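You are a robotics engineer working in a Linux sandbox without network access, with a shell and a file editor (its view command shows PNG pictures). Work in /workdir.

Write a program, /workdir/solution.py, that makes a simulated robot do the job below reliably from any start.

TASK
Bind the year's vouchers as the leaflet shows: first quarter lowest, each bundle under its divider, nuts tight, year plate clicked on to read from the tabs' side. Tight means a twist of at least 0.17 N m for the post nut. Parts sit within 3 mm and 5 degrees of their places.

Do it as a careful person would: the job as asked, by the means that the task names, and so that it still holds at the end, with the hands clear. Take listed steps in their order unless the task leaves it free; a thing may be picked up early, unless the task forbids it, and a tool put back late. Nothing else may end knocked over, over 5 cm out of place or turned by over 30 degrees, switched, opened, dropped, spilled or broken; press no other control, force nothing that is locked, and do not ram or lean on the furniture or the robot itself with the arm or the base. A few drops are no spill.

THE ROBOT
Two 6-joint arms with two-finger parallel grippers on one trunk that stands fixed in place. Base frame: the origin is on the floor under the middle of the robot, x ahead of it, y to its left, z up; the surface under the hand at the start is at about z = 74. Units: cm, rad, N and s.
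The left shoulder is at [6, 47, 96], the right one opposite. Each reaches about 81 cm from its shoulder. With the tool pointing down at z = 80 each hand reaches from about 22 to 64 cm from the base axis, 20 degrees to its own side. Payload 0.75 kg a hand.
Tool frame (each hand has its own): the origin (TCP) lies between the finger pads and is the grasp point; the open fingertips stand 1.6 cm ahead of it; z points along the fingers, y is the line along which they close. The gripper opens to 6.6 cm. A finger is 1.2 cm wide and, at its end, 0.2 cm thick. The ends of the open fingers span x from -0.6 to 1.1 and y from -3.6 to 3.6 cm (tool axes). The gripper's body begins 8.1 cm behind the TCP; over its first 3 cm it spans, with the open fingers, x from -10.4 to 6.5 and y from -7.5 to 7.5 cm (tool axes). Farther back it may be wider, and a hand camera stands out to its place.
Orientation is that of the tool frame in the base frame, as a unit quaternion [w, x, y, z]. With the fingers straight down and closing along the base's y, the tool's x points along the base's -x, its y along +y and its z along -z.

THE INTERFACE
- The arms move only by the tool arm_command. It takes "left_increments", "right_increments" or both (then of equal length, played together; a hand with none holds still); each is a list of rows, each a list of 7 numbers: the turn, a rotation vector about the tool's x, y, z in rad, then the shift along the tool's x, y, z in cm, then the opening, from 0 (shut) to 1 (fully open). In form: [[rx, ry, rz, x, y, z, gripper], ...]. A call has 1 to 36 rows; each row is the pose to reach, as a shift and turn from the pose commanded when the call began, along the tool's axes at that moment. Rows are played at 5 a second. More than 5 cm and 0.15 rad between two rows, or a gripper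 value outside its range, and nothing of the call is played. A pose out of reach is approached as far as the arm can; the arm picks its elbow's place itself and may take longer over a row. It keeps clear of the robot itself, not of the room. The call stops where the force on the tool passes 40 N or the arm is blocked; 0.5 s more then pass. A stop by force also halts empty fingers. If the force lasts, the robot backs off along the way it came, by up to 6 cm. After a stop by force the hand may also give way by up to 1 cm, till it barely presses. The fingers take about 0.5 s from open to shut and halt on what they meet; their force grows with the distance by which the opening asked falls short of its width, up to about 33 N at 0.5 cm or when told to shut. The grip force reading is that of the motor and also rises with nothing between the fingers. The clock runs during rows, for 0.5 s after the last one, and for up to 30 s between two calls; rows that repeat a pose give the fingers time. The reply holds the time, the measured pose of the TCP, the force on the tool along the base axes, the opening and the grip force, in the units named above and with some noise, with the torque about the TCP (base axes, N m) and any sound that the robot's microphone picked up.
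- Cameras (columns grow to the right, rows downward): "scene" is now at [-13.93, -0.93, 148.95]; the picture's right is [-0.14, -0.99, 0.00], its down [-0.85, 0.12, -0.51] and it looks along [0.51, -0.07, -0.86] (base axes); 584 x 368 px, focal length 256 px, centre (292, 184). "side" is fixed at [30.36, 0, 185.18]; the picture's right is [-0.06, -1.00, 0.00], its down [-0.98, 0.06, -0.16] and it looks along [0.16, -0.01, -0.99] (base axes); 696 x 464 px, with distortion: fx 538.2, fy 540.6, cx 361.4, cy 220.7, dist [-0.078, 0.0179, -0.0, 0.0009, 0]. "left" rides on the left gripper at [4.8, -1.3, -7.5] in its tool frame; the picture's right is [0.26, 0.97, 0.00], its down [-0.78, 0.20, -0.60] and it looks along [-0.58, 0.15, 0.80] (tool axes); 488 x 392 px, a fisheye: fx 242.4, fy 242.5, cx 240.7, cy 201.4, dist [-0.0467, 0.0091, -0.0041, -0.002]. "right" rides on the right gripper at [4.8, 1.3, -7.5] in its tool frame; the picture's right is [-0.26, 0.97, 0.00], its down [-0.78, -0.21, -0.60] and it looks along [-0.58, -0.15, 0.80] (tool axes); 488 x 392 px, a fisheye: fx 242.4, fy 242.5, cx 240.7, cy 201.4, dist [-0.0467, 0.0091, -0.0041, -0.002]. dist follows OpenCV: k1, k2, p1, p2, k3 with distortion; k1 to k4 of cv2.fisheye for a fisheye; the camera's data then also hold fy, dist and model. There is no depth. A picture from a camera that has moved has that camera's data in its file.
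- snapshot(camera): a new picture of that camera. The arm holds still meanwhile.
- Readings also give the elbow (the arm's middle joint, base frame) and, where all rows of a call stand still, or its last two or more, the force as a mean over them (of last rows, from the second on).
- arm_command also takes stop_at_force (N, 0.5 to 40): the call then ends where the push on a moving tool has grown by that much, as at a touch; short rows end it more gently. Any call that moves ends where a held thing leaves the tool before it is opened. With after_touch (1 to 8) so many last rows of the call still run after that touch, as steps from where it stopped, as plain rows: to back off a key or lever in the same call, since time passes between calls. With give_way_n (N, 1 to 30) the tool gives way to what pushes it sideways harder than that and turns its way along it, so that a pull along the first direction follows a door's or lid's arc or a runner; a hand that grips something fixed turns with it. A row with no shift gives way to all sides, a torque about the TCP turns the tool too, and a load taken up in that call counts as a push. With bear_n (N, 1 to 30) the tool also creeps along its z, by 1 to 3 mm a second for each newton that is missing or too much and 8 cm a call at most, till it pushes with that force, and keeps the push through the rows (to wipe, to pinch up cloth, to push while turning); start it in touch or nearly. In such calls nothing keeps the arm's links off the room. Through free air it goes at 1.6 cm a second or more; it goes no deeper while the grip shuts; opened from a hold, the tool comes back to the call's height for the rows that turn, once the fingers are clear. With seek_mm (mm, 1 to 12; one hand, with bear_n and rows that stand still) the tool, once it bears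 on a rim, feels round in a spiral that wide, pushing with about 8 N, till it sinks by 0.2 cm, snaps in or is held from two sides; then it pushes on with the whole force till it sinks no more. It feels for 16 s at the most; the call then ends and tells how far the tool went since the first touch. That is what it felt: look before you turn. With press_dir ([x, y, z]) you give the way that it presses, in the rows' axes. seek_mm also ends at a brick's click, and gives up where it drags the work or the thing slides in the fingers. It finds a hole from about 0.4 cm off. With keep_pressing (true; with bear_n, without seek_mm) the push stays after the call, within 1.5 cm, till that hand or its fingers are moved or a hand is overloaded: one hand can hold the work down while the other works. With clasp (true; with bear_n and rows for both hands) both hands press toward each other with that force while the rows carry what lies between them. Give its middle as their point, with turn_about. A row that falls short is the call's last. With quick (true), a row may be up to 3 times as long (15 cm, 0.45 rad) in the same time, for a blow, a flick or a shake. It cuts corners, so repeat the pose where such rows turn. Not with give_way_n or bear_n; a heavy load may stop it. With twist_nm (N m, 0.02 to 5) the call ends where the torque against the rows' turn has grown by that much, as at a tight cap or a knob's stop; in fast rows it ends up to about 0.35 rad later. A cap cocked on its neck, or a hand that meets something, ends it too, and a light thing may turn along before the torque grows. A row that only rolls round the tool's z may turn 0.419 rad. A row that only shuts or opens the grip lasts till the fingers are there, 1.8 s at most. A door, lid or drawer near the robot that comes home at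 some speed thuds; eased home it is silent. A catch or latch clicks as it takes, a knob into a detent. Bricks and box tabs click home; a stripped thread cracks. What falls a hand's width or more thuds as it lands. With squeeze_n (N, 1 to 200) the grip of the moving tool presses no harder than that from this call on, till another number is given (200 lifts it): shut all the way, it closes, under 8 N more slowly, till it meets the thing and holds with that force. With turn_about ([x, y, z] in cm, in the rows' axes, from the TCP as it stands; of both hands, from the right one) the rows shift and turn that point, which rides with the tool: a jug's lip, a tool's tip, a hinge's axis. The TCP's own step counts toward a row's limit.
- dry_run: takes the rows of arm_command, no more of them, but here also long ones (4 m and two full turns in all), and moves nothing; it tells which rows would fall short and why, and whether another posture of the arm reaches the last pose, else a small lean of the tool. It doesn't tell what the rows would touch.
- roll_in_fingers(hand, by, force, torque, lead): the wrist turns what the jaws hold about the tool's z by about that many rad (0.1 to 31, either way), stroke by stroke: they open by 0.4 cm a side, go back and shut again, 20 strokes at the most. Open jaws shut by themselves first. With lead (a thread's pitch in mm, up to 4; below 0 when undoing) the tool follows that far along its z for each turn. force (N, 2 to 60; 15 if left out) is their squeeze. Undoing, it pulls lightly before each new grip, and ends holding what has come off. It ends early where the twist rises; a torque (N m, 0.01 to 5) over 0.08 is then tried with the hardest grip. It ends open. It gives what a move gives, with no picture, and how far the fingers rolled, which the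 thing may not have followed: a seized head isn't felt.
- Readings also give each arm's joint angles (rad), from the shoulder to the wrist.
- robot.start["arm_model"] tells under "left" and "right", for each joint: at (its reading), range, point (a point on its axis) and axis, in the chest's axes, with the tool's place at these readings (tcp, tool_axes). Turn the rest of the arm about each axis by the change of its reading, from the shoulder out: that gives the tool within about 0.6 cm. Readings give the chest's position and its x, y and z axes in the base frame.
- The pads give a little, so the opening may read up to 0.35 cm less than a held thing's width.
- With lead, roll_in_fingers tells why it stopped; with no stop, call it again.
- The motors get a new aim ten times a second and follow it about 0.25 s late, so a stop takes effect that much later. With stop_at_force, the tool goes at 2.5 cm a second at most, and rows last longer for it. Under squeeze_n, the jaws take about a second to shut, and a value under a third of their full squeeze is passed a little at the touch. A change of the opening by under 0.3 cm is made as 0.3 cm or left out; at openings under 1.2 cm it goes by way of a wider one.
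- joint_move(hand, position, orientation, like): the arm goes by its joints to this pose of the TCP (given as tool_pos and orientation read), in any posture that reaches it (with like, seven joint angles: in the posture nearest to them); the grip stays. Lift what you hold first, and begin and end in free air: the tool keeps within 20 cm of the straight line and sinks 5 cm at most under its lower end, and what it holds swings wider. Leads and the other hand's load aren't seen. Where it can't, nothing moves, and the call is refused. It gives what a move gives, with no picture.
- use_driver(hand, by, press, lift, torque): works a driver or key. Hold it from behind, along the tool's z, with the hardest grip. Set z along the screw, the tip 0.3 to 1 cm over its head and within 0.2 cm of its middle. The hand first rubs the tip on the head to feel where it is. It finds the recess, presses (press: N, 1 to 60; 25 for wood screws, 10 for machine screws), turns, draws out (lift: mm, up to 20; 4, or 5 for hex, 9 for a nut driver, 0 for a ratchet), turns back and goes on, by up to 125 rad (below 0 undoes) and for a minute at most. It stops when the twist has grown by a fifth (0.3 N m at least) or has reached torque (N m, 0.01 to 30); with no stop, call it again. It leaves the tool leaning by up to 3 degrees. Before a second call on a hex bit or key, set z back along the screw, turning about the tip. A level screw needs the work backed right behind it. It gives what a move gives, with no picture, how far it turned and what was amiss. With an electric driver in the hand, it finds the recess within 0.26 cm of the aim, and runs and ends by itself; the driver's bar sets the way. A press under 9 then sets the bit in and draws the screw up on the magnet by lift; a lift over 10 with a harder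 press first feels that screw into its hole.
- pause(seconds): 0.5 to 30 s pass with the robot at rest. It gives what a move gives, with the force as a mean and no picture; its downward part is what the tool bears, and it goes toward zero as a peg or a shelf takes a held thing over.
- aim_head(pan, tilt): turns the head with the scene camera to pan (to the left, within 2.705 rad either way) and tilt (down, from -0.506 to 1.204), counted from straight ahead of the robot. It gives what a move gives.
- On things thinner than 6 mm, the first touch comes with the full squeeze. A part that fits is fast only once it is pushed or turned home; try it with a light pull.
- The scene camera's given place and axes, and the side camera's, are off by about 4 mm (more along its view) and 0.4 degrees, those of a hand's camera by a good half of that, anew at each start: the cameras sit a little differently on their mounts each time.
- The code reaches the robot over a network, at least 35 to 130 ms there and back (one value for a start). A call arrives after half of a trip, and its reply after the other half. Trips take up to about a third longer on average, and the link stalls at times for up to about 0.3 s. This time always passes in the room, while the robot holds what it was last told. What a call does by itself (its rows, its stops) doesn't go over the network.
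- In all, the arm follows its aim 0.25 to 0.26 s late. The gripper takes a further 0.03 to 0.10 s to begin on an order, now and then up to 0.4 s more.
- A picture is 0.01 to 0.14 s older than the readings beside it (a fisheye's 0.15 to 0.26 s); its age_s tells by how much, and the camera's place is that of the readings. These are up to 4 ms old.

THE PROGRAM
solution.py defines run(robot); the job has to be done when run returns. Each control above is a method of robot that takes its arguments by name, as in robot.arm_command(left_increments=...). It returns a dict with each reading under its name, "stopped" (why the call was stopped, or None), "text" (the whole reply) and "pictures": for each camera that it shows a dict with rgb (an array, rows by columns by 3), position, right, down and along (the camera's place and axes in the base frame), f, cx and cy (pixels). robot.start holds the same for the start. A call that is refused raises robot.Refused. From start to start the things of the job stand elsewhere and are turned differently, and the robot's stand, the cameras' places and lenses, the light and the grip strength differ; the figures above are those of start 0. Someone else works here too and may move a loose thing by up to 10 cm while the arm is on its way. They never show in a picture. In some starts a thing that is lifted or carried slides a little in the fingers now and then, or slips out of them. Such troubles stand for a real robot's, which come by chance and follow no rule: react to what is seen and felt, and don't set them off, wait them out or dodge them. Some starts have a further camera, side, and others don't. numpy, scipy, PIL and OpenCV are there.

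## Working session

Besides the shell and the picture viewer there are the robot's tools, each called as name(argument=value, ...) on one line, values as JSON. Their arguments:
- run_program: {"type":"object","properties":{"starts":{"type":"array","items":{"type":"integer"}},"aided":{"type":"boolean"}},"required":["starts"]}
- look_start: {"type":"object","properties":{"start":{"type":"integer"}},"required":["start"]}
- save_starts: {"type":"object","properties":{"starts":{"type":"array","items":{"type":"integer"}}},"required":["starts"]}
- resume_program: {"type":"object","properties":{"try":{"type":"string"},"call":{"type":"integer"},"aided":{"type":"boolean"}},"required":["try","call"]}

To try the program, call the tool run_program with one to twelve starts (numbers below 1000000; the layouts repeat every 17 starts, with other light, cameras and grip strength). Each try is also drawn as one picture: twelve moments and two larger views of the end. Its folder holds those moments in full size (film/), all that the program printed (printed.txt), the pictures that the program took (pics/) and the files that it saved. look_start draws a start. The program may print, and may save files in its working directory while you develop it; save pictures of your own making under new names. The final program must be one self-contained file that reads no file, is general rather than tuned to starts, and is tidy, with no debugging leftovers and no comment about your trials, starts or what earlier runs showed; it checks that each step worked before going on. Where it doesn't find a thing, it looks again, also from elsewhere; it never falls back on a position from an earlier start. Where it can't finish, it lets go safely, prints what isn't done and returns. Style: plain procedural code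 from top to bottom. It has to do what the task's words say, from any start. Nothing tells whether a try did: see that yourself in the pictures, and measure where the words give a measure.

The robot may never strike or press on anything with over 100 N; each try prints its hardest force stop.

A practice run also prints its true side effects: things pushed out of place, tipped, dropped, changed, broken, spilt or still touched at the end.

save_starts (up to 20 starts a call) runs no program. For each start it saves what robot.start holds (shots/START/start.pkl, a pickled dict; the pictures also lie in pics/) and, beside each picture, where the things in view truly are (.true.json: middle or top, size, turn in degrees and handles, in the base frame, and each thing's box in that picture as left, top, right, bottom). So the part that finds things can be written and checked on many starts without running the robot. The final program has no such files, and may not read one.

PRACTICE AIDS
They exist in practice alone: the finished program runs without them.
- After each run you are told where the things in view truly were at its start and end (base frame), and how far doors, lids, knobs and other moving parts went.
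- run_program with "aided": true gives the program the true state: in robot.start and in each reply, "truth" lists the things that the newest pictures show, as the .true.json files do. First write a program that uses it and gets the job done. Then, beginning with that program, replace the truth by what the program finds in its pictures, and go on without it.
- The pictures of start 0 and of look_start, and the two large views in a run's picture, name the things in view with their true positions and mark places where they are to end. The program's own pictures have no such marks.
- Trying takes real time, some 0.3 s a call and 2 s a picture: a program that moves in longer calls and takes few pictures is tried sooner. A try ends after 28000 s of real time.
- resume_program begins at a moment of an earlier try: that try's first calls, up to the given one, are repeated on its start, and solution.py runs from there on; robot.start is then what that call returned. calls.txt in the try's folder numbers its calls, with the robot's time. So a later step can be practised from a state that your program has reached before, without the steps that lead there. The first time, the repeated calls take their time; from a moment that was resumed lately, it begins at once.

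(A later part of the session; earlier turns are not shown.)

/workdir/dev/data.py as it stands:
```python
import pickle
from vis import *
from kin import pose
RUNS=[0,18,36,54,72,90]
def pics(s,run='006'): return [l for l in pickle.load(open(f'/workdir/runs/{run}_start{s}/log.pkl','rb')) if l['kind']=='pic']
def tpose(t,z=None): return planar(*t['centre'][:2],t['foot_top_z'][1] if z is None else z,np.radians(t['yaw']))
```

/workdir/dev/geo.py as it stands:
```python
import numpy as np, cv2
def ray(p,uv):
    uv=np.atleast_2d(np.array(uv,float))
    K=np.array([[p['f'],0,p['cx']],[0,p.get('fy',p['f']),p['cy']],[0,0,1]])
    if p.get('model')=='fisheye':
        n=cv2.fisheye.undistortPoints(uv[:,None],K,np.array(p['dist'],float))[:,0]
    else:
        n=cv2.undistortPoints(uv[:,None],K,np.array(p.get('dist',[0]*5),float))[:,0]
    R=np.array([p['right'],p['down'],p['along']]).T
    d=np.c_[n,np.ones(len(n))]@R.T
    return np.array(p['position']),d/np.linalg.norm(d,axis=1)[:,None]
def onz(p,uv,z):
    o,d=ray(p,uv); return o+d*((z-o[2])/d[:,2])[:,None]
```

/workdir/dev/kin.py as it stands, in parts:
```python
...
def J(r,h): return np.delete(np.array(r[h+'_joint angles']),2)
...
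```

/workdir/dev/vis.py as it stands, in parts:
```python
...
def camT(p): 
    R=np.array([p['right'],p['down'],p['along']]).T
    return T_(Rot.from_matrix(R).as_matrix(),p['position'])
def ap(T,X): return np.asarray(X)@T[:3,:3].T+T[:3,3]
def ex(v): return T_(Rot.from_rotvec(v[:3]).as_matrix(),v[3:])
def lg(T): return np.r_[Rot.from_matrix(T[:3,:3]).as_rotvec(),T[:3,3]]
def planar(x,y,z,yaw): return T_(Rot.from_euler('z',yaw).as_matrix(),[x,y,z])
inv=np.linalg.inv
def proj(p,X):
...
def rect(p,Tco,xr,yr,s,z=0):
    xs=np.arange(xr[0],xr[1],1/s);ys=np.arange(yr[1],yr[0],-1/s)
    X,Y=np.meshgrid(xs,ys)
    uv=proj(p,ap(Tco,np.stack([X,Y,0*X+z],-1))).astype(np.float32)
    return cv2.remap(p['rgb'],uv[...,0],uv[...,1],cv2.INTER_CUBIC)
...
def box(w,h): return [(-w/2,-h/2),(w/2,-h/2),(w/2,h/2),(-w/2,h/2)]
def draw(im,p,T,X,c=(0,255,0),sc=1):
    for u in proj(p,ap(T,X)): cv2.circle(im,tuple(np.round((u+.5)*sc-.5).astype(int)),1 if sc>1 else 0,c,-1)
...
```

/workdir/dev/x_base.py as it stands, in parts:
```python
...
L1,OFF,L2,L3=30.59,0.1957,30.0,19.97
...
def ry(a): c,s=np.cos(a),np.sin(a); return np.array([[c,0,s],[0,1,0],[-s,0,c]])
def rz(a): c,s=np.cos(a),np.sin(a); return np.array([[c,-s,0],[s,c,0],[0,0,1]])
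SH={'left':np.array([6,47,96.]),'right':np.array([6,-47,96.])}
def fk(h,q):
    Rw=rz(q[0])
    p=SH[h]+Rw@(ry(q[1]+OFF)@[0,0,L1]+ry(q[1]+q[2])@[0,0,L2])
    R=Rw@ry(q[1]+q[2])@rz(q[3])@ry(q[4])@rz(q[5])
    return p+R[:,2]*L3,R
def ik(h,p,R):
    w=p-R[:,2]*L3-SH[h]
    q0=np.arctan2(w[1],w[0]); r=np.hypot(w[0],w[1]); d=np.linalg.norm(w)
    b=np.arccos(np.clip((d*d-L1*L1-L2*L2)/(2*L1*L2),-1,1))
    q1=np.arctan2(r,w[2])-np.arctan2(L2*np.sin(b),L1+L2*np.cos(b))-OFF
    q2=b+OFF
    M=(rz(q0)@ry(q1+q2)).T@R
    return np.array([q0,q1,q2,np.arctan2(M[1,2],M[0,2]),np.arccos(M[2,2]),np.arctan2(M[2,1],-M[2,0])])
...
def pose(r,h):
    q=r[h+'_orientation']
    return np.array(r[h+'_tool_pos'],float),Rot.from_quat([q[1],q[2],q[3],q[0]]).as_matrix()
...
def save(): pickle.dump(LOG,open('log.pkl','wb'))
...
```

View /workdir/pics/a.png

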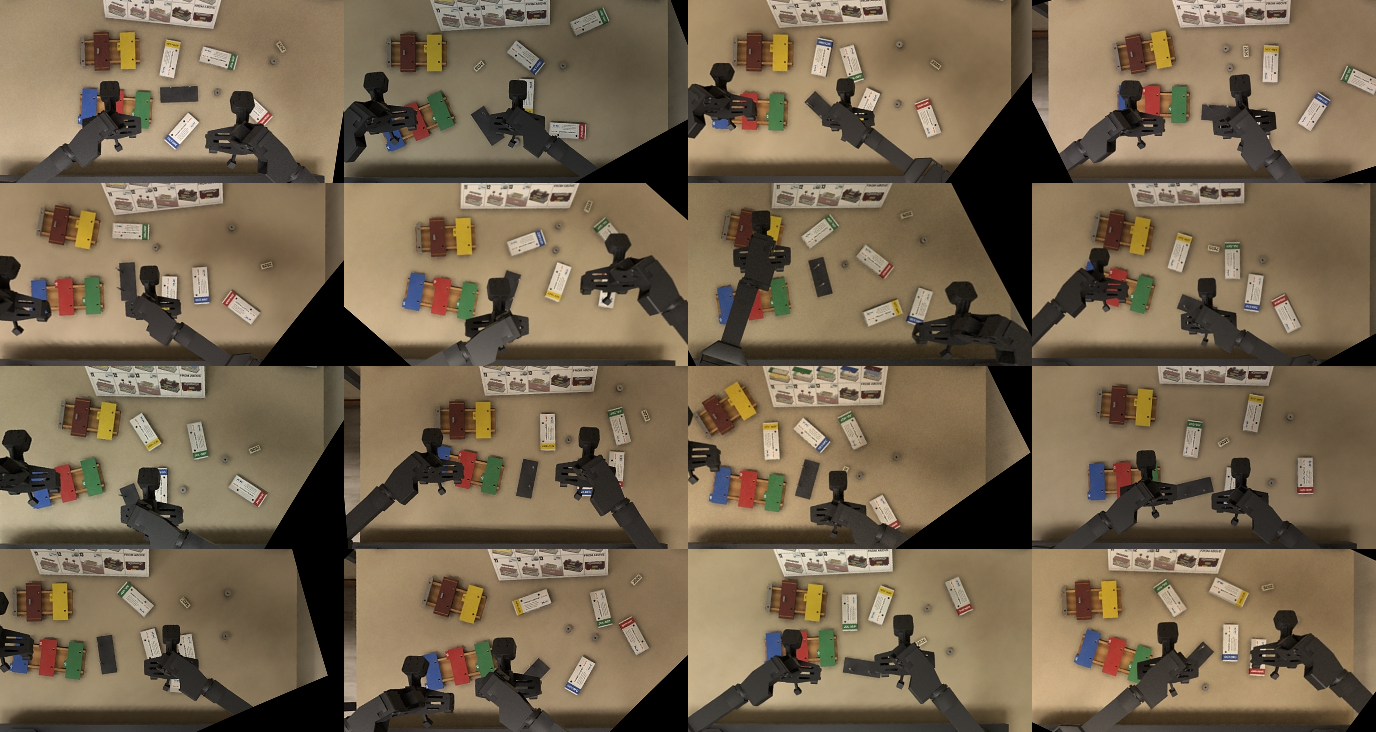

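View /workdir/pics/b.png

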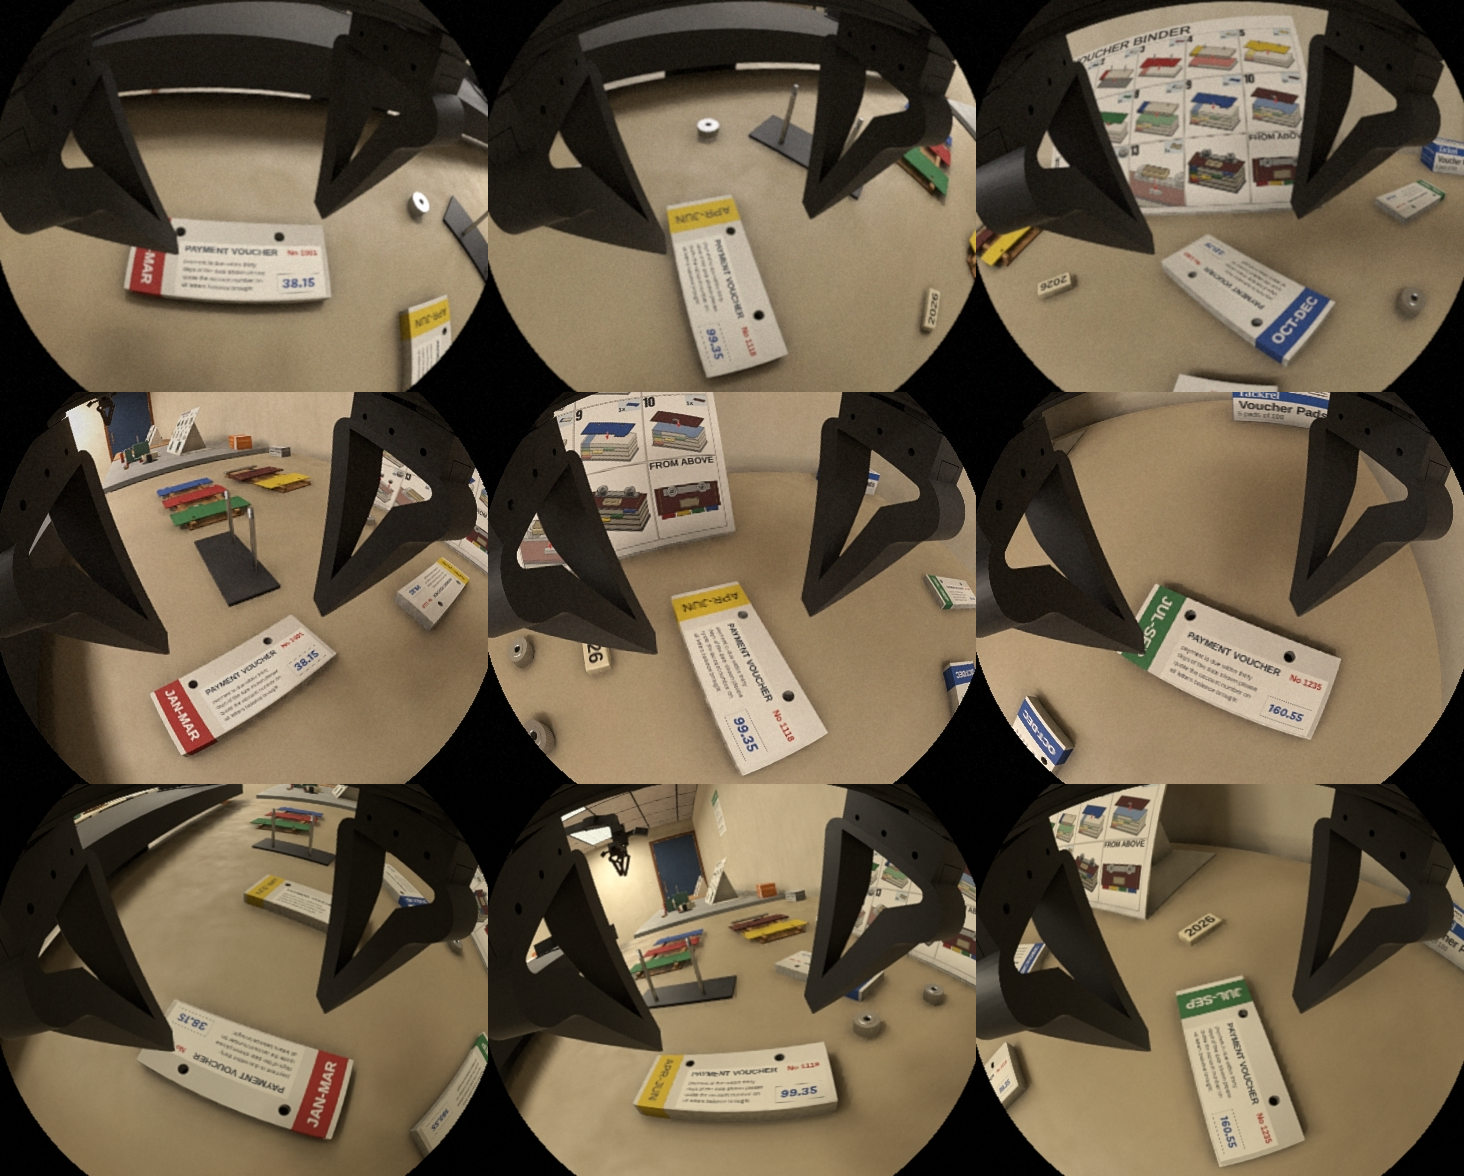

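```bash
cd /workdir/dev; cat > a7.py <<'E'
from data import *
from geo import *
import collections
np.set_printoptions(precision=2,suppress=True,linewidth=200)
def lab(rgb):
    l=np.log(np.asarray(rgb,float)+8)
    return np.stack([l.mean(-1),l[...,0]-l[...,1],l[...,2]-l[...,1]],-1)
def table(p):
    X,Y=np.meshgrid(np.arange(24,72,1.),np.arange(-60,55,1.))
    C=ap(inv(camT(p)),np.c_[X.ravel(),Y.ravel(),0*X.ravel()+74])
    ok=C[:,2]>0.65*np.linalg.norm(C,axis=1)
    u=np.round(proj(p,C[ok])).astype(int);h,w=p['rgb'].shape[:2]
    u=u[(u>=0).all(1)&(u<[w,h]).all(1)]
    c=lab(p['rgb'][u[:,1],u[:,0]])
    c=c[c[:,0]>np.percentile(c[:,0],90)-.7]
    return np.median(c,0)
D=collections.defaultdict(list)
for s in RUNS:
    tb=collections.defaultdict(list)
    for l in pics(s):
        p=l['pic'];t0=table(p);tb[l['cam']].append(t0)
        for t in ([l['thing']] if l['tag']=='obj' else l['truth'] if l['tag']=='scene' else []):
            if t['size'][0]<12 or 'rest' in t['name']: continue
            X=np.array([[x,y,0] for x in np.arange(-3,3.1,.5) for y in np.arange(-1,1.1,.5)])
            u=np.round(proj(p,ap(inv(camT(p))@tpose(t,74.5 if 'back' in t['name'] else None),X))).astype(int)
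            c=np.median(lab(p['rgb'][u[:,1],u[:,0]]),0)-t0
            D[(t['name'] if 'bundle' not in t['name'] else 'bundle',l['cam']=='scene')].append(c)
    print(s,*[(k,np.median(v,0),np.std(v,0)) for k,v in tb.items()])
for k in sorted(D): print(k,len(D[k]),*np.percentile(D[k],[10,50,90],axis=0).T)
E
python3 a7.py | sed 's/array//g'
```

```text
0 ('scene', ([ 4.92,  0.13, -0.25]), ([0., 0., 0.])) ('left', ([ 4.94,  0.13, -0.25]), ([0.07, 0.01, 0.01])) ('right', ([ 4.97,  0.14, -0.25]), ([0.08, 0.01, 0.03]))
18 ('scene', ([ 4.8 ,  0.19, -0.28]), ([0., 0., 0.])) ('left', ([ 4.77,  0.13, -0.25]), ([0.07, 0.01, 0.03])) ('right', ([ 4.89,  0.13, -0.25]), ([0.09, 0.01, 0.02]))
36 ('scene', ([ 4.93,  0.09, -0.23]), ([0., 0., 0.])) ('left', ([ 4.96,  0.07, -0.22]), ([0.07, 0.01, 0.03])) ('right', ([ 4.92,  0.09, -0.21]), ([0.07, 0.01, 0.03]))
54 ('scene', ([ 4.94,  0.09, -0.23]), ([0., 0., 0.])) ('left', ([ 4.97,  0.13, -0.26]), ([0.12, 0.01, 0.03])) ('right', ([ 4.95,  0.16, -0.26]), ([0.08, 0.01, 0.02]))
72 ('scene', ([ 4.71,  0.11, -0.22]), ([0., 0., 0.])) ('left', ([ 4.85,  0.08, -0.19]), ([0.07, 0.01, 0.02])) ('right', ([ 4.9 ,  0.06, -0.17]), ([0.08, 0.01, 0.03]))
90 ('scene', ([ 4.73,  0.15, -0.25]), ([0., 0., 0.])) ('left', ([ 4.75,  0.11, -0.23]), ([0.08, 0.01, 0.04])) ('right', ([ 4.82,  0.15, -0.33]), ([0.08, 0.01, 0.02]))
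('binder back', False) 67 [-0.96 -0.86 -0.73] [-0.09 -0.07 -0.06] [0.15 0.19 0.21]
('binder back', True) 6 [-0.95 -0.92 -0.89] [-0.09 -0.08 -0.07] [0.18 0.19 0.2 ]
('binder cover', False) 24 [-0.95 -0.84 -0.8 ] [0.42 0.45 0.46] [0.06 0.08 0.09]
('binder cover', True) 6 [-0.86 -0.84 -0.81] [0.44 0.46 0.47] [0.05 0.07 0.07]
('bundle', False) 93 [0.17 0.32 0.45] [-0.09 -0.07 -0.06] [0.11 0.14 0.16]
('bundle', True) 24 [0.28 0.35 0.4 ] [-0.08 -0.08 -0.07] [0.14 0.15 0.16]
('first quarter divider', False) 32 [-0.58 -0.44 -0.39] [0.79 0.83 0.86] [0.09 0.12 0.15]
('first quarter divider', True) 6 [-0.5  -0.46 -0.42] [0.85 0.86 0.86] [0.12 0.13 0.14]
('fourth quarter divider', False) 24 [-0.52 -0.35 -0.3 ] [-0.42 -0.38 -0.36] [0.62 0.66 0.71]
('fourth quarter divider', True) 6 [-0.36 -0.34 -0.29] [-0.45 -0.44 -0.42] [0.73 0.73 0.73]
('second quarter divider', False) 24 [-0.17 -0.1  -0.03] [0.02 0.04 0.05] [-0.89 -0.87 -0.81]
('second quarter divider', True) 6 [-0.11 -0.06 -0.01] [0.04 0.05 0.05] [-0.9  -0.88 -0.87]
('third quarter divider', False) 29 [-0.52 -0.44 -0.33] [-0.62 -0.6  -0.56] [-0.24 -0.21 -0.2 ]
('third quarter divider', True) 6 [-0.47 -0.41 -0.37] [-0.62 -0.61 -0.61] [-0.22 -0.21 -0.2 ]
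```

```bash
mkdir -p /workdir/src; cd /workdir/dev; cat > fit.py <<'E'
from data import *
from scipy.ndimage import gaussian_filter1d
np.set_printoptions(precision=2,suppress=True,linewidth=200)
PAL={'table':(0,0,0),'shade':(-.5,0.02,-.03),'dark':(-1.3,-.07,.14),'black':(-.87,-.07,.19),'maroon':(-.84,.45,.08),'white':(.32,-.07,.14),'red':(-.44,.83,.12),'blue':(-.35,-.39,.67),'yellow':(-.1,.04,-.87),'green':(-.44,-.6,-.21),'grey':(-.25,-.09,.2),'wood':(-.25,.25,-.22)}
def lab(rgb):
    l=np.log(np.asarray(rgb,np.float32)+8)
    return np.stack([l.mean(-1),l[...,0]-l[...,1],l[...,2]-l[...,1]],-1)
def table(p):
    X,Y=np.meshgrid(np.arange(24,72,1.),np.arange(-60,55,1.))
    C=ap(inv(camT(p)),np.c_[X.ravel(),Y.ravel(),0*X.ravel()+74])
    ok=C[:,2]>0.65*np.linalg.norm(C,axis=1)
    u=np.round(proj(p,C[ok])).astype(int);h,w=p['rgb'].shape[:2]
    u=u[(u>=0).all(1)&(u<[w,h]).all(1)]
    c=lab(p['rgb'][u[:,1],u[:,0]])
    c=c[(np.abs(c[:,1]-.12)<.15)&(np.abs(c[:,2]+.25)<.14)]
    return np.median(c,0)
def classes(p):
    c=lab(cv2.GaussianBlur(p['rgb'],(0,0),.7))-table(p).astype(np.float32)
    E=np.stack([-.5*(((c-np.float32(v))/np.float32([.25,.09,.09]))**2).sum(-1) for v in PAL.values()])
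    E=np.exp(E-E.max(0));E/=E.sum(0)
    return dict(zip(PAL,E))
def outline(P,z,cls,drop=0,step=.25):
    P=np.array(P,float);out=[]
    for a,b in zip(P,np.roll(P,-1,0)):
        l=np.linalg.norm(b-a);k=max(1,int((l-.3)/step));d=(b-a)/l
        for t in np.linspace(.2,l-.2,k): out.append((*(a+d*t),z,d[1],-d[0],drop,cls))
    return out
def ring(x,y,r,z,cls,sign=-1,drop=0,n=16):
    return [(x+r*np.cos(a),y+r*np.sin(a),z,sign*np.cos(a),sign*np.sin(a),drop,cls) for a in np.arange(n)*2*np.pi/n]
def rc(x0,x1,y0,y1): return [(x0,y0),(x1,y0),(x1,y1),(x0,y1)]
def samp(img,P): return cv2.remap(img,P[...,0].astype(np.float32),P[...,1].astype(np.float32),cv2.INTER_LINEAR)
def measure(p,M,ok,T,E,reach,sil=True):
    X=np.array([e[:3] for e in E]);N=np.array([(*e[3:5],0) for e in E]);drop=np.array([e[5] for e in E]);cls=np.array([e[6] for e in E])
    eye=inv(T)[:3,3]
    side=((eye-X)*N).sum(1)>0
    use=np.ones(len(X),bool)
    Xb=X-np.outer(np.abs(drop),[0,0,1])
    u=proj(p,ap(T,X))
    t=proj(p,ap(T,X+np.cross([0,0,1],N)*.01))-u;t/=np.linalg.norm(t,axis=1)[:,None]
    n=np.c_[-t[:,1],t[:,0]];n*=np.sign(((proj(p,ap(T,X+N*.01))-u)*n).sum(1))[:,None]
    wid=((proj(p,ap(T,Xb))-u)*n).sum(1)
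    use&=~(side&(drop<0)&(wid>.4)&(wid<(3.5 if reach<3 else 0)))
    X=np.where((side&(drop>0))[:,None],Xb,X);u=proj(p,ap(T,X))
    s=np.arange(-reach-2,reach+2.01,.25)
    P=u[:,None]+n[:,None]*s[None,:,None]
    use&=samp(ok,P).min(1)>.5
    if reach>=3:
        v=np.zeros(P.shape[:2],np.float32)
        for c in set(cls): v[cls==c]=samp(M[c],P[cls==c])
        g=-gaussian_filter1d(v,4,axis=1,order=1)*4;floor=.08
    else:
        v=sum(samp(M['rgb'],P+t[:,None]*k) for k in(-1,0,1))/3
        g=np.linalg.norm(gaussian_filter1d(v,2.5,axis=1,order=1),axis=2)*4;floor=4
    k=np.argmax((g*np.exp(-.25*(s/reach)**2))[:,8:-8],1)+8;i=np.arange(len(X))
    for _ in range(2): k=k+(g[i,k+1]>g[i,k])-(g[i,k-1]>g[i,k])*1
    a,b,c=g[i,k-1],g[i,k],g[i,k+1]
    d=s[k]+.25*np.clip(.5*(a-c)/np.minimum(a-2*b+c,-1e-9),-1,1)
    return X,u,n,d,use,use&(b>floor)&(b>=np.maximum(a,c))
def fit(p,M,ok,T,E,reaches=(10,6,4,3,1.5,1.5,1.25),prior=(2,2,.1,.02,.02,.2)):
    T0=T
    for reach in reaches:
        X,u,n,d,use,good=measure(p,M,ok,T,E,reach)
        if good.sum()<15: return None
        X,u,n,d=X[good],u[good],n[good],d[good]
        Jm=np.stack([((proj(p,ap(T@ex(v*1e-4),X))-u)*n).sum(1)*1e4 for v in np.eye(6)],1)
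        v=np.zeros(6);Pm=np.diag(np.array(prior,float)**2)*(reach/1.5)**2*4;off=lg(inv(T0)@T)
        for _ in range(6):
            w=1/(1+((d-Jm@v)/max(.3,reach/4))**2)
            H=Jm.T@(Jm*w[:,None])
            v=np.linalg.solve(H+Pm,Jm.T@(w*d)-Pm@off)
        T=T@ex(v)
    r=d-Jm@v
    return dict(T=T,H=H,frac=(np.abs(r)<.7).sum()/use.sum(),seen=use.mean(),rms=np.median(np.abs(r))*1.48)
def search(p,M,ok,G,cells,half,yaws,res=3):
    # G: camera<-plane frame; cells: (x0,x1,y0,y1,class,weight)
    best=(-9,None)
    a=np.arange(-(half+9)*res,(half+9)*res+1)/res
    X,Y=np.meshgrid(a,a)
    for yaw in yaws:
        F=G@planar(0,0,0,yaw)
        C=ap(F,np.stack([X,Y,0*X],-1));U=proj(p,C)
        I={c:cv2.integral(samp(M[c]*ok,U)) for c in {c[4] for c in cells}}
        n=len(a)-18*res;S=0
        for x0,x1,y0,y1,c,w in cells:
            i0,i1,j0,j1=[int(round(v*res+9*res+.5)) for v in(y0,y1,x0,x1)];J=I[c]
            S=S+w*(J[i1:i1+n,j1:j1+n]-J[i0:i0+n,j1:j1+n]-J[i1:i1+n,j0:j0+n]+J[i0:i0+n,j0:j0+n])/((i1-i0)*(j1-j0))
        i,j=np.unravel_index(np.argmax(S),S.shape)
        if S[i,j]>best[0]: best=(S[i,j],F@planar(a[j+9*res],a[i+9*res],0,0))
    return best
COL={'first':'red','second':'yellow','third':'green','fourth':'blue'}
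TAB={'red':-5.25,'yellow':-1.75,'green':1.75,'blue':5.25}
THK={'red':1.1,'yellow':1.4,'green':1.0,'blue':1.3}
def model(name):
    w=name.split()
    if 'bundle' in name:
        c=w[0];h=THK[c]
        E=[e for e in outline(box(14,5.7),0,'white',-h) if e[0]>-4.1]+[e for e in outline(rc(-6.57,-4.32,-2.85,2.85),0,c) if e[3]]+[e for e in outline(rc(-6.57,-4.32,-2.85,2.85),0,c,-h) if e[4]]
        E+=ring(-3.5,1.8,.375,0,'white')+ring(3.5,1.8,.375,0,'white')
        return E,[(-4.3,7,-2.85,2.85,'white',.7),(-6.6,-4.3,-2.85,2.85,c,.6),(-8.5,8.5,-4.3,4.3,'white',-.4)]
    if 'divider' in name:
        c=COL[w[0]];x=TAB[c]
        E=[e for e in outline(box(14,5.7),0,c,.2) if e[4]>-.5 or abs(e[0]-x)>1.8]+[e for e in outline(rc(x-1.5,x+1.5,-3.95,-2.85),0,c,.2) if e[4]<-.5]
        E+=ring(-3.5,1.8,.375,0,c,drop=.2)+ring(3.5,1.8,.375,0,c,drop=.2)
        return E,[(-7,7,-2.85,2.85,c,1.3),(-8.5,8.5,-4.3,4.3,c,-.7),(x-1.5,x+1.5,-3.9,-2.9,c,.15)]
    if 'cover' in name:
        return outline(box(14.6,5.8),0,'maroon',.35),[(-7.3,7.3,-2.9,2.9,'maroon',1.4),(-8.8,8.8,-4.3,4.3,'maroon',-.7)]
    if 'back' in name:
        return outline(box(14.6,6),0,'black',.4),[(-7.3,7.3,-3,3,'black',1.4),(-8.8,8.8,-4.4,4.4,'black',-.7)]
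    if 'bar' in name:
        return outline(box(11,1.6),0,'grey',.5)+ring(-3.5,0,.375,0,'grey')+ring(3.5,0,.375,0,'grey'),[(-5.5,5.5,-.8,.8,'grey',1.4),(-6.5,6.5,-1.8,1.8,'grey',-.7)]
def top(t):
    n=t['name'];T=tpose(t)
    if 'divider' in n: return T@planar(0,.55,0,0)
    if 'cover' in n: return tpose(t,75.55)
    if 'back' in n: return tpose(t,74.4)
    return T
def okmask(L,cam):
    ims=np.array([l['pic']['rgb'].max(2) for l in L if l['cam']==cam and l['tag']!='grip'])
    m=(np.percentile(ims,70,axis=0)>75).astype(np.uint8)
    return cv2.erode(m,np.ones((7,7),np.uint8),borderValue=0).astype(np.float32)
if __name__=='__main__':
    out={}
    for s in RUNS:
        L=pics(s);OK={c:okmask(L,c) for c in('left','right')}
        for i,l in enumerate(L):
            if l['tag'] not in('obj','survey'): continue
            p=l['pic'];M=classes(p);M['rgb']=p['rgb'].astype(np.float32);ok=OK[l['cam']]
            for t in L[0]['truth']:
                m=model(t['name'])
                if m is None: continue
                G=inv(camT(p))@top(t)
                if np.linalg.norm(G[:3,3])>35 or G[2,3]<.6*np.linalg.norm(G[:3,3]): continue
                sc,T=search(p,M,ok,G,m[1],4,np.radians(np.arange(-9,10,3)))
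                f=fit(p,M,ok,T,m[0]) if sc>.35 else None
                own=l.get('thing',{}).get('name')==t['name']
                if f: out[s,i,t['name']]=dict(f,sc=sc,own=own,t=t,cam=l['cam'])
                elif own: print('miss',s,i,t['name'],sc)
    pickle.dump(out,open('fits.pkl','wb'))
    import collections
    D=collections.defaultdict(list)
    for k,f in out.items():
        if f['own']: D[k[2]].append([f['sc'],f['frac'],f['seen'],f['rms']])
    for k in sorted(D): print(k,len(D[k]),*np.percentile(D[k],[5,50,95],axis=0).T)
E
time python3 fit.py
```

```text
miss 0 34 binder cover 0.14911471750646038
miss 0 36 clamp bar 0.0013749466476921709
miss 0 51 binder back 0.2401975946826622
miss 18 28 binder cover 0.052554825868380624
miss 18 31 binder cover 0.13004967050820493
miss 18 32 clamp bar 0.019331264279360424
miss 36 34 binder cover 0.045947446449676174
miss 36 35 clamp bar 0.002051973474985962
miss 54 31 binder cover 0.031051837913055692
miss 54 32 clamp bar 0.00014087230475983513
miss 72 38 clamp bar 0.3333589358494228
miss 72 39 clamp bar 0.34433941386356726
miss 90 47 binder back 0.15630960347793305
binder back 65 [0.45 0.67 0.76] [0.81 0.96 0.99] [0.75 0.96 1.  ] [0.07 0.11 0.19]
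binder cover 19 [0.6  0.88 0.9 ] [0.68 0.86 0.97] [0.9  0.96 1.  ] [0.13 0.17 0.29]
blue voucher bundle 29 [0.69 0.79 0.85] [0.68 1.   1.  ] [0.69 0.94 1.  ] [0.08 0.14 0.37]
clamp bar 6 [0.37 0.48 0.55] [0.69 0.82 0.93] [0.99 1.   1.  ] [0.24 0.37 0.48]
first quarter divider 32 [0.81 0.93 0.98] [0.77 0.94 0.97] [0.9  0.98 1.  ] [0.15 0.21 0.28]
fourth quarter divider 24 [0.88 0.93 0.96] [0.88 0.96 0.98] [0.89 0.94 1.  ] [0.12 0.16 0.28]
green voucher bundle 16 [0.72 0.81 0.85] [0.72 0.98 1.  ] [0.69 0.96 1.  ] [0.12 0.13 0.29]
red voucher bundle 24 [0.55 0.73 0.8 ] [0.65 1.   1.  ] [0.57 0.93 1.  ] [0.09 0.15 0.35]
second quarter divider 24 [0.94 0.98 1.01] [0.91 0.95 0.97] [0.93 1.   1.  ] [0.12 0.15 0.2 ]
third quarter divider 29 [0.89 0.95 0.98] [0.84 0.94 0.98] [0.9 1.  1. ] [0.15 0.19 0.27]
yellow voucher bundle 24 [0.76 0.9  0.98] [0.98 1.   1.  ] [0.69 0.92 1.  ] [0.1  0.13 0.19]
real	0m42.741s
user	0m42.604s
sys	0m0.408s
```

```bash
cd /workdir/dev; cat > a8.py <<'E'
from fit import *
F=pickle.load(open('fits.pkl','rb'))
LL={s:pics(s) for s in RUNS}
ims=[]
for s,i in((0,34),(0,36),(18,28),(0,51)):
    l=LL[s][i];p=l['pic'];im=p['rgb'].copy()
    draw(im,p,inv(camT(p))@top(l['thing']),np.array([e[:3] for e in model(l['thing']['name'])[0]]))
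    ims.append(cv2.resize(im[::-1,::-1],None,fx=.75,fy=.75))
sv('b',ims,4)
ims=[]
for n in ['first','second','third','fourth','cover','back','clamp','yellow v']:
    A=[rect(LL[k[0]][k[1]]['pic'],f['T'],(-8,8),(-4.5,3.5),40) for k,f in F.items() if n in k[2] and f['own'] and f['frac']>.75]
    im=np.median(A,0).astype(np.uint8)
    for x in range(-8,9): im[:6,(x+8)*40-(x==8)]=255;im[-6:,(x+8)*40-(x==8)]=255
    for y in range(-4,4): im[int((3.5-y)*40),:6]=255
    ims.append(im)
    np.save('/tmp/m_'+n.split()[0],im)
sv('a',ims,2)
E
python3 a8.py
```

```text
(no output)
```

View /workdir/pics/a.png

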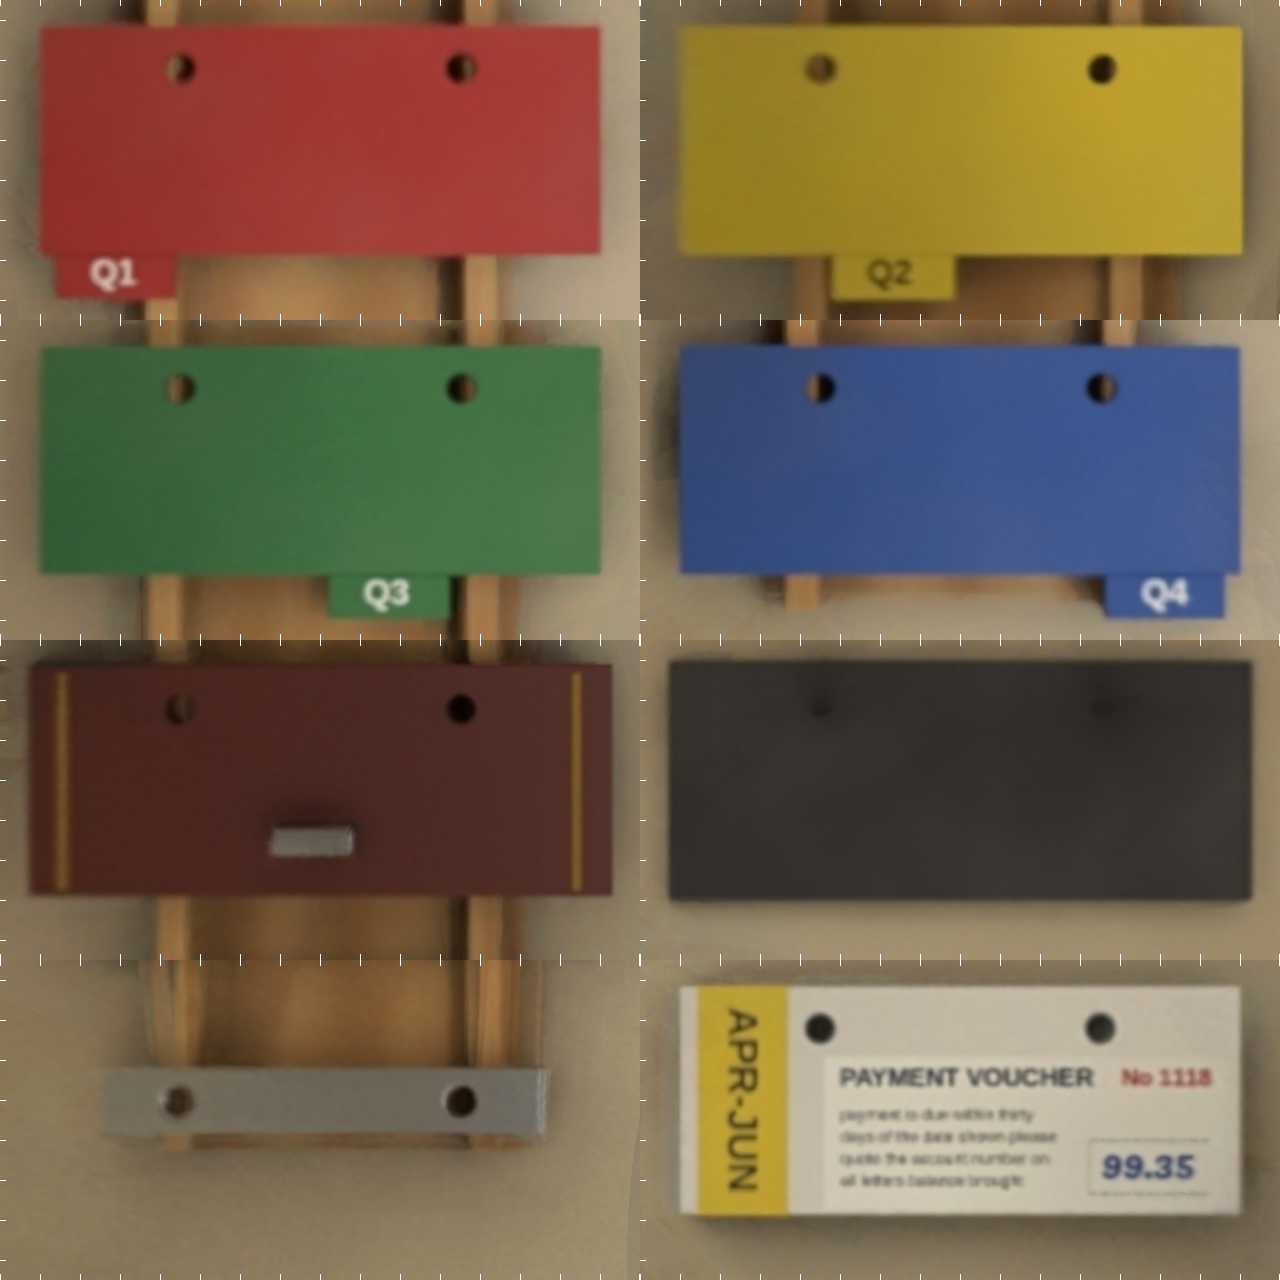

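View /workdir/pics/b.png

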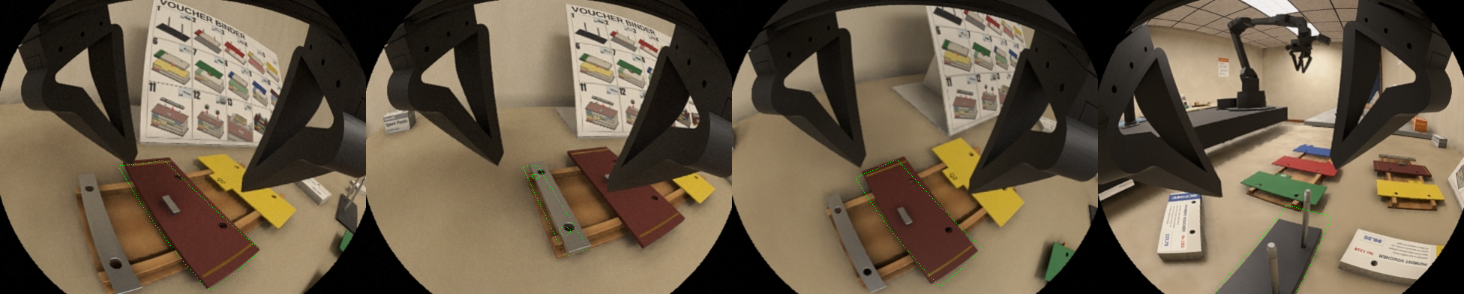

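```bash
cd /workdir/dev; sed -i "s/TAB={.*/TAB={'red':-5.1,'yellow':-1.7,'green':1.7,'blue':5.1}/; s/return outline(box(14.6,5.8),0,'maroon',.35),/return outline(box(14.6,5.8),0,'maroon',.4)+ring(-3.5,1.8,.375,0,'maroon')+ring(3.5,1.8,.375,0,'maroon'),/; s/tpose(t,75.55)/tpose(t,75.6)/" fit.py
sed -i "s/def classes(p):/def classes(p,tb):/; s/-table(p).astype/-tb.astype/; s/M=classes(p);/M=classes(p,TB[l['cam']]);/; s/L=pics(s);OK=/L=pics(s);TB={c:np.median([table(l['pic']) for l in L if l['cam']==c and l['tag']=='survey'],0) for c in('left','right')};OK=/" fit.py
python3 fit.py | head -20 | grep miss
cat > a9.py <<'E'
from fit import *
np.set_printoptions(precision=3,suppress=True,linewidth=200)
for s in RUNS[:4]:
  for h in('left','right'):
    L=[l for l in pics(s) if l['cam']==h]
    A=[];b=[];rot=[]
    for l in L:
        p,R=pose(l['r'],h);C=camT(l['pic'])
        A.append(np.c_[R,np.eye(3)]);b.append(C[:3,3]-p);rot.append(R.T@C[:3,:3])
    x,*_=np.linalg.lstsq(np.vstack(A),np.hstack(b),rcond=None)
    r=(np.hstack(b)-np.vstack(A)@x).reshape(-1,3)
    m=Rot.from_matrix(rot).mean()
    print(s,h,x,r.std(0),np.abs(r).max(0),m.as_rotvec(),np.degrees((m.inv()*Rot.from_matrix(rot)).as_rotvec()).std(0))
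l=L[3];print({k:v for k,v in l['pic'].items() if k!='rgb'});print(l['r']['right_tool_pos'],l['r']['right_orientation'])
E
python3 a9.py
```

```text
miss 0 36 clamp bar 0.274456193742936
miss 0 37 clamp bar 0.2790541394077697
miss 0 51 binder back 0.22524669931791685
miss 18 46 binder back 0.2643379624600749
miss 36 35 clamp bar 0.34216588527947256
miss 36 36 clamp bar 0.31562590053299944
miss 54 32 clamp bar 0.22340292104585316
miss 72 38 clamp bar 0.2926823181589705
miss 72 39 clamp bar 0.2875447615053196
miss 90 47 binder back 0.27331053637163305
0 left [ 4.777 -1.262 -7.489 -0.079  0.022  0.016] [0.016 0.018 0.017] [0.04  0.039 0.037] [-0.544 -0.418  1.263] [0.049 0.045 0.035]
0 right [ 4.772  1.267 -7.495 -0.042  0.072 -0.085] [0.02  0.015 0.017] [0.06  0.036 0.044] [-0.448 -0.582  1.759] [0.053 0.051 0.048]
18 left [ 4.771 -1.265 -7.498  0.028 -0.076  0.008] [0.013 0.017 0.017] [0.033 0.034 0.038] [-0.544 -0.419  1.263] [0.047 0.048 0.039]
18 right [ 4.769  1.265 -7.506 -0.035 -0.083 -0.1  ] [0.016 0.014 0.013] [0.03  0.034 0.029] [-0.449 -0.582  1.758] [0.052 0.045 0.047]
36 left [ 4.77  -1.265 -7.494 -0.008 -0.074  0.009] [0.019 0.018 0.015] [0.04  0.05  0.038] [-0.543 -0.419  1.264] [0.055 0.06  0.058]
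36 right [ 4.768  1.264 -7.508 -0.065 -0.047 -0.087] [0.018 0.017 0.017] [0.042 0.044 0.045] [-0.447 -0.583  1.759] [0.062 0.067 0.054]
54 left [ 4.773 -1.261 -7.477 -0.114 -0.046  0.026] [0.016 0.016 0.015] [0.038 0.032 0.036] [-0.544 -0.418  1.263] [0.063 0.051 0.042]
54 right [ 4.768  1.261 -7.511 -0.119  0.042 -0.138] [0.016 0.014 0.014] [0.034 0.036 0.036] [-0.449 -0.582  1.758] [0.056 0.05  0.052]
{'position': array([ 27.25,  -8.81, 102.25]), 'right': array([-0.184,  0.983, -0.025]), 'down': array([0.795, 0.164, 0.584]), 'along': array([ 0.578,  0.087, -0.811]), 'f': 242.4, 'cx': 240.7, 'cy': 201.4, 'fy': 242.5, 'dist': array([-0.047,  0.009, -0.004, -0.002]), 'model': 'fisheye', 'age_s': 0.201}
[32.14, -8.18, 94.77] [-0.008, -0.219, 0.976, -0.013]
```

```bash
cd /workdir/dev; cat > cal.py <<'E'
from fit import *
import sys
exec(open('x_base.py').read().split('S={}')[0])
np.set_printoptions(precision=2,suppress=True,linewidth=220)
F=pickle.load(open('fits.pkl','rb'))
MOUNT={'left':T_(Rot.from_rotvec([-.5437,-.4186,1.2633]).as_matrix(),[4.77,-1.265,-7.5]),'right':T_(Rot.from_rotvec([-.4483,-.5822,1.7584]).as_matrix(),[4.77,1.265,-7.5])}
def chain(h,q):
    R0=rz(q[0]);e=SH[h]+R0@ry(q[1]+OFF)@[0,0,L1];R2=R0@ry(q[1]+q[2]);w=e+R2[:,2]*L2
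    R3=R2@rz(q[3]);R4=R3@ry(q[4]);R=R4@rz(q[5])
    return [SH[h],SH[h],e,w,w,w],[R0[:,2],R0[:,1],R0[:,1],R2[:,2],R3[:,1],R[:,2]],e,w,R
def torq(h,q):
    P,A,e,w,R=chain(h,q)
    M=[(1,.8,SH[h]+(e-SH[h])*.65),(2,.32,e+(w-e)*.35),(3,.41,e+(w-e)*.85),(4,.12,w+R[:,2]*4.7),(5,.5,w+R[:,2]*11+R[:,0]*.8)]
    return np.array([sum(np.cross(c-P[j],[0,0,-9.81*m])@A[j] for k,m,c in M if k>=j)/100 for j in range(6)])
def setup(s,h):
    L=pics(s);O=[]
    for (s_,i,n),f in F.items():
        if s_==s and f['cam']==h and f['frac']>.8 and f['seen']>.7 and 'bar' not in n:
            q=ik(h,*pose(L[i]['r'],h))
            C=np.linalg.inv(f['H']/.5**2+np.eye(6)*1e-3)+np.diag([.002,.002,.001,.02,.02,.03])**2
            O.append(dict(q=q,tau=torq(h,q),n=n,T=f['T'],W=np.linalg.cholesky(inv(C)).T,t=f['t'],i=i,own=f['own']))
    return O
def solve(O,h,sig,extra=None):
    names=sorted({o['n'] for o in O});tt={o['n']:top(o['t']) for o in O}
    n=len(sig)
    def cam(x,o):
        q=o['q']+x[:6]+x[18:24]*o['tau']
        if extra: q=q+extra(x[24:n],o)
        p,R=fk(h,q)
        B=T_(np.eye(3),SH[h]);return B@ex(x[12:18])@inv(B)@T_(R,p)@MOUNT[h]@ex(x[6:12])
    def raw(y):
        x=y[:n]*sig
        P={k:tt[k]@planar(*y[n+3*j:n+3*j+2]*.04,0,y[n+3*j+2]*.007) for j,k in enumerate(names)}
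        return [lg(inv(P[o['n']])@cam(x,o)@o['T']) for o in O]
    f=lambda y:np.r_[np.hstack([o['W']@e for o,e in zip(O,raw(y))]),y]
    r=least_squares(f,np.zeros(n+3*len(names)),loss='soft_l1',f_scale=2,max_nfev=12)
    e=np.array(raw(r.x))[[o['own'] for o in O]];e[:,:3]*=57.3;e[:,3:]*=10
    return r.x[:n]*sig,e,r.cost
if __name__=='__main__':
  for s in RUNS[:3]:
    for h in('left','right'):
        O=setup(s,h);print(s,h,len(O))
        for nm,sig in dict(off=[.06]*6+[.01]*3+[.2]*3+[1e-9]*12,sag=[.06]*6+[.01]*3+[.2]*3+[1e-9]*6+[0,.02,.02,.05,.05,.05],base=[.06]*6+[.01]*3+[.2]*3+[.01]*3+[.3]*3+[0,.02,.02,.05,.05,.05]).items():
            x,e,c=solve(O,h,np.array(sig))
            print('  ',nm,int(c),np.median(abs(e),0)*1.48,'q',x[:6]*57.3,'m',x[6:9]*57.3,x[9:12]*10,*(('k',x[19:24]*57.3) if nm!='off' else ()),*(('b',x[12:15]*57.3,x[15:18]*10) if nm=='base' else ()))
E
time python3 cal.py
```

```text
0 left 67
   off 1137 [0.58 0.25 0.06 0.38 0.52 1.53] q [ 0.44  0.27 -0.22 -0.05  1.25 -1.67] m [0.07 0.52 0.27] [ 0.35 -0.07 -3.72]
   sag 1130 [0.56 0.21 0.07 0.35 0.37 1.58] q [ 0.43  0.26 -0.14 -0.05  1.25 -1.7 ] m [0.04 0.51 0.27] [ 0.33 -0.05 -3.95] k [ 0.   -0.01 -0.16 -0.08 -2.65]
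   base 758 [0.33 0.14 0.08 0.19 0.24 0.33] q [ 0.09  0.07  0.34 -0.12  1.17 -1.71] m [-0.06  0.32  0.07] [ 1.13 -0.51 -4.07] k [ 0.01 -0.04 -0.23 -0.41 -1.02] b [ 0.38 -0.28  0.  ] [ 5.1  -0.84  1.27]
0 right 41
   off 701 [0.64 0.47 0.25 0.46 0.89 1.3 ] q [-1.43 -0.62  0.57  3.94 -0.2  -0.16] m [-0.33  0.08  0.32] [-3.    1.    0.04]
   sag 827 [0.64 0.57 0.47 0.37 0.77 1.4 ] q [-1.47 -0.75  0.56  4.01 -0.34 -0.16] m [-0.34 -0.07  0.11] [-1.94  0.77  0.29] k [-0.    0.07  0.1   0.28 -0.01]
   base 836 [0.69 0.58 0.53 0.38 0.97 1.18] q [-1.47 -0.69  0.6   4.   -0.3  -0.16] m [-0.25 -0.13  0.01] [-1.22  0.53  0.23] k [ 0.   -0.02 -0.06  0.18 -0.  ] b [ 0.08  0.09 -0.04] [-0.36 -1.16  0.03]
18 left 48
   off 257 [0.5  0.17 0.09 0.19 0.18 0.37] q [-0.65  0.11 -0.18  1.6  -0.04 -6.69] m [-0.28  0.23  0.15] [-1.8   0.37 -4.9 ]
   sag 310 [0.57 0.13 0.07 0.24 0.33 0.38] q [-0.63  0.1  -0.08  1.55  0.09 -6.73] m [-0.35  0.23  0.09] [-1.65 -0.23 -4.66] k [-0.   -0.06  0.4   0.64 -0.1 ]
   base 242 [0.42 0.18 0.09 0.22 0.28 0.26] q [-0.49  0.56 -0.47  1.6  -0.06 -6.68] m [-0.33  0.23  0.1 ] [-1.71 -0.5  -4.08] k [-0.04  0.03  0.31  0.41 -0.11] b [ 0.13  0.07 -0.01] [-1.5  -1.14  2.52]
18 right 20
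   off 466 [0.39 0.55 0.14 1.52 0.56 1.68] q [-0.29 -0.79  0.97  2.33 -2.52  1.11] m [-0.13  0.12 -0.02] [ 1.75 -0.51 -5.52]
   sag 540 [0.38 0.57 0.13 0.86 1.19 1.39] q [-0.19 -3.25  1.57  2.28 -2.91  1.28] m [-0.07  0.09 -0.02] [ 1.48 -2.57 -2.54] k [ 0.18  0.24  1.41 -0.5   0.06]
   base 283 [0.58 0.55 0.17 0.5  1.56 0.74] q [-0.67 -1.7   0.18  2.   -2.44  0.75] m [-0.    0.11  0.04] [ 0.75 -2.36 -3.27] k [ 0.07  0.16  1.67  0.54 -0.01] b [ 0.24  0.53 -0.02] [-6.5 -1.7 -0.1]
36 left 57
   off 942 [0.35 0.31 0.11 0.3  0.26 0.47] q [ 1.37  0.14 -0.23 -2.56  2.63  1.32] m [-0.01  0.06 -0.12] [2.9  0.52 1.96]
   sag 844 [0.37 0.24 0.08 0.32 0.28 0.49] q [ 1.39  0.97 -0.43 -2.55  2.76  1.31] m [ 0.01  0.09 -0.09] [2.78 1.78 0.42] k [-0.04 -0.13 -1.32 -1.    2.8 ]
   base 602 [0.39 0.18 0.08 0.28 0.28 0.41] q [ 0.81  0.1   0.29 -2.57  2.71  1.37] m [-0.05  0.08 -0.13] [2.75 1.52 0.47] k [ 0.01 -0.13 -0.57 -0.79  1.22] b [ 0.01 -0.07  0.02] [ 9.01  1.95 -1.59]
36 right 26
   off 128 [0.29 0.17 0.06 0.31 0.16 0.37] q [ 0.11 -0.09 -0.13 -0.29  0.42 -0.23] m [-0.08 -0.04  0.08] [-1.52 -0.13  0.52]
   sag 118 [0.35 0.12 0.06 0.26 0.13 0.45] q [ 0.1   0.51 -0.55 -0.29  0.47 -0.23] m [-0.14 -0.04  0.08] [-1.4   0.52 -0.32] k [-0.05  0.08 -0.3  -0.1  -0.56]
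   base 112 [0.31 0.15 0.07 0.2  0.08 0.33] q [ 0.11 -0.1  -0.39 -0.32  0.54 -0.24] m [-0.17 -0.09  0.03] [-1.26  0.6  -0.58] k [-0.03  0.05 -0.49 -0.22 -0.  ] b [-0.17  0.33  0.  ] [ 0.64  0.   -0.76]
real	0m43.806s
user	0m58.872s
sys	0m0.156s
```

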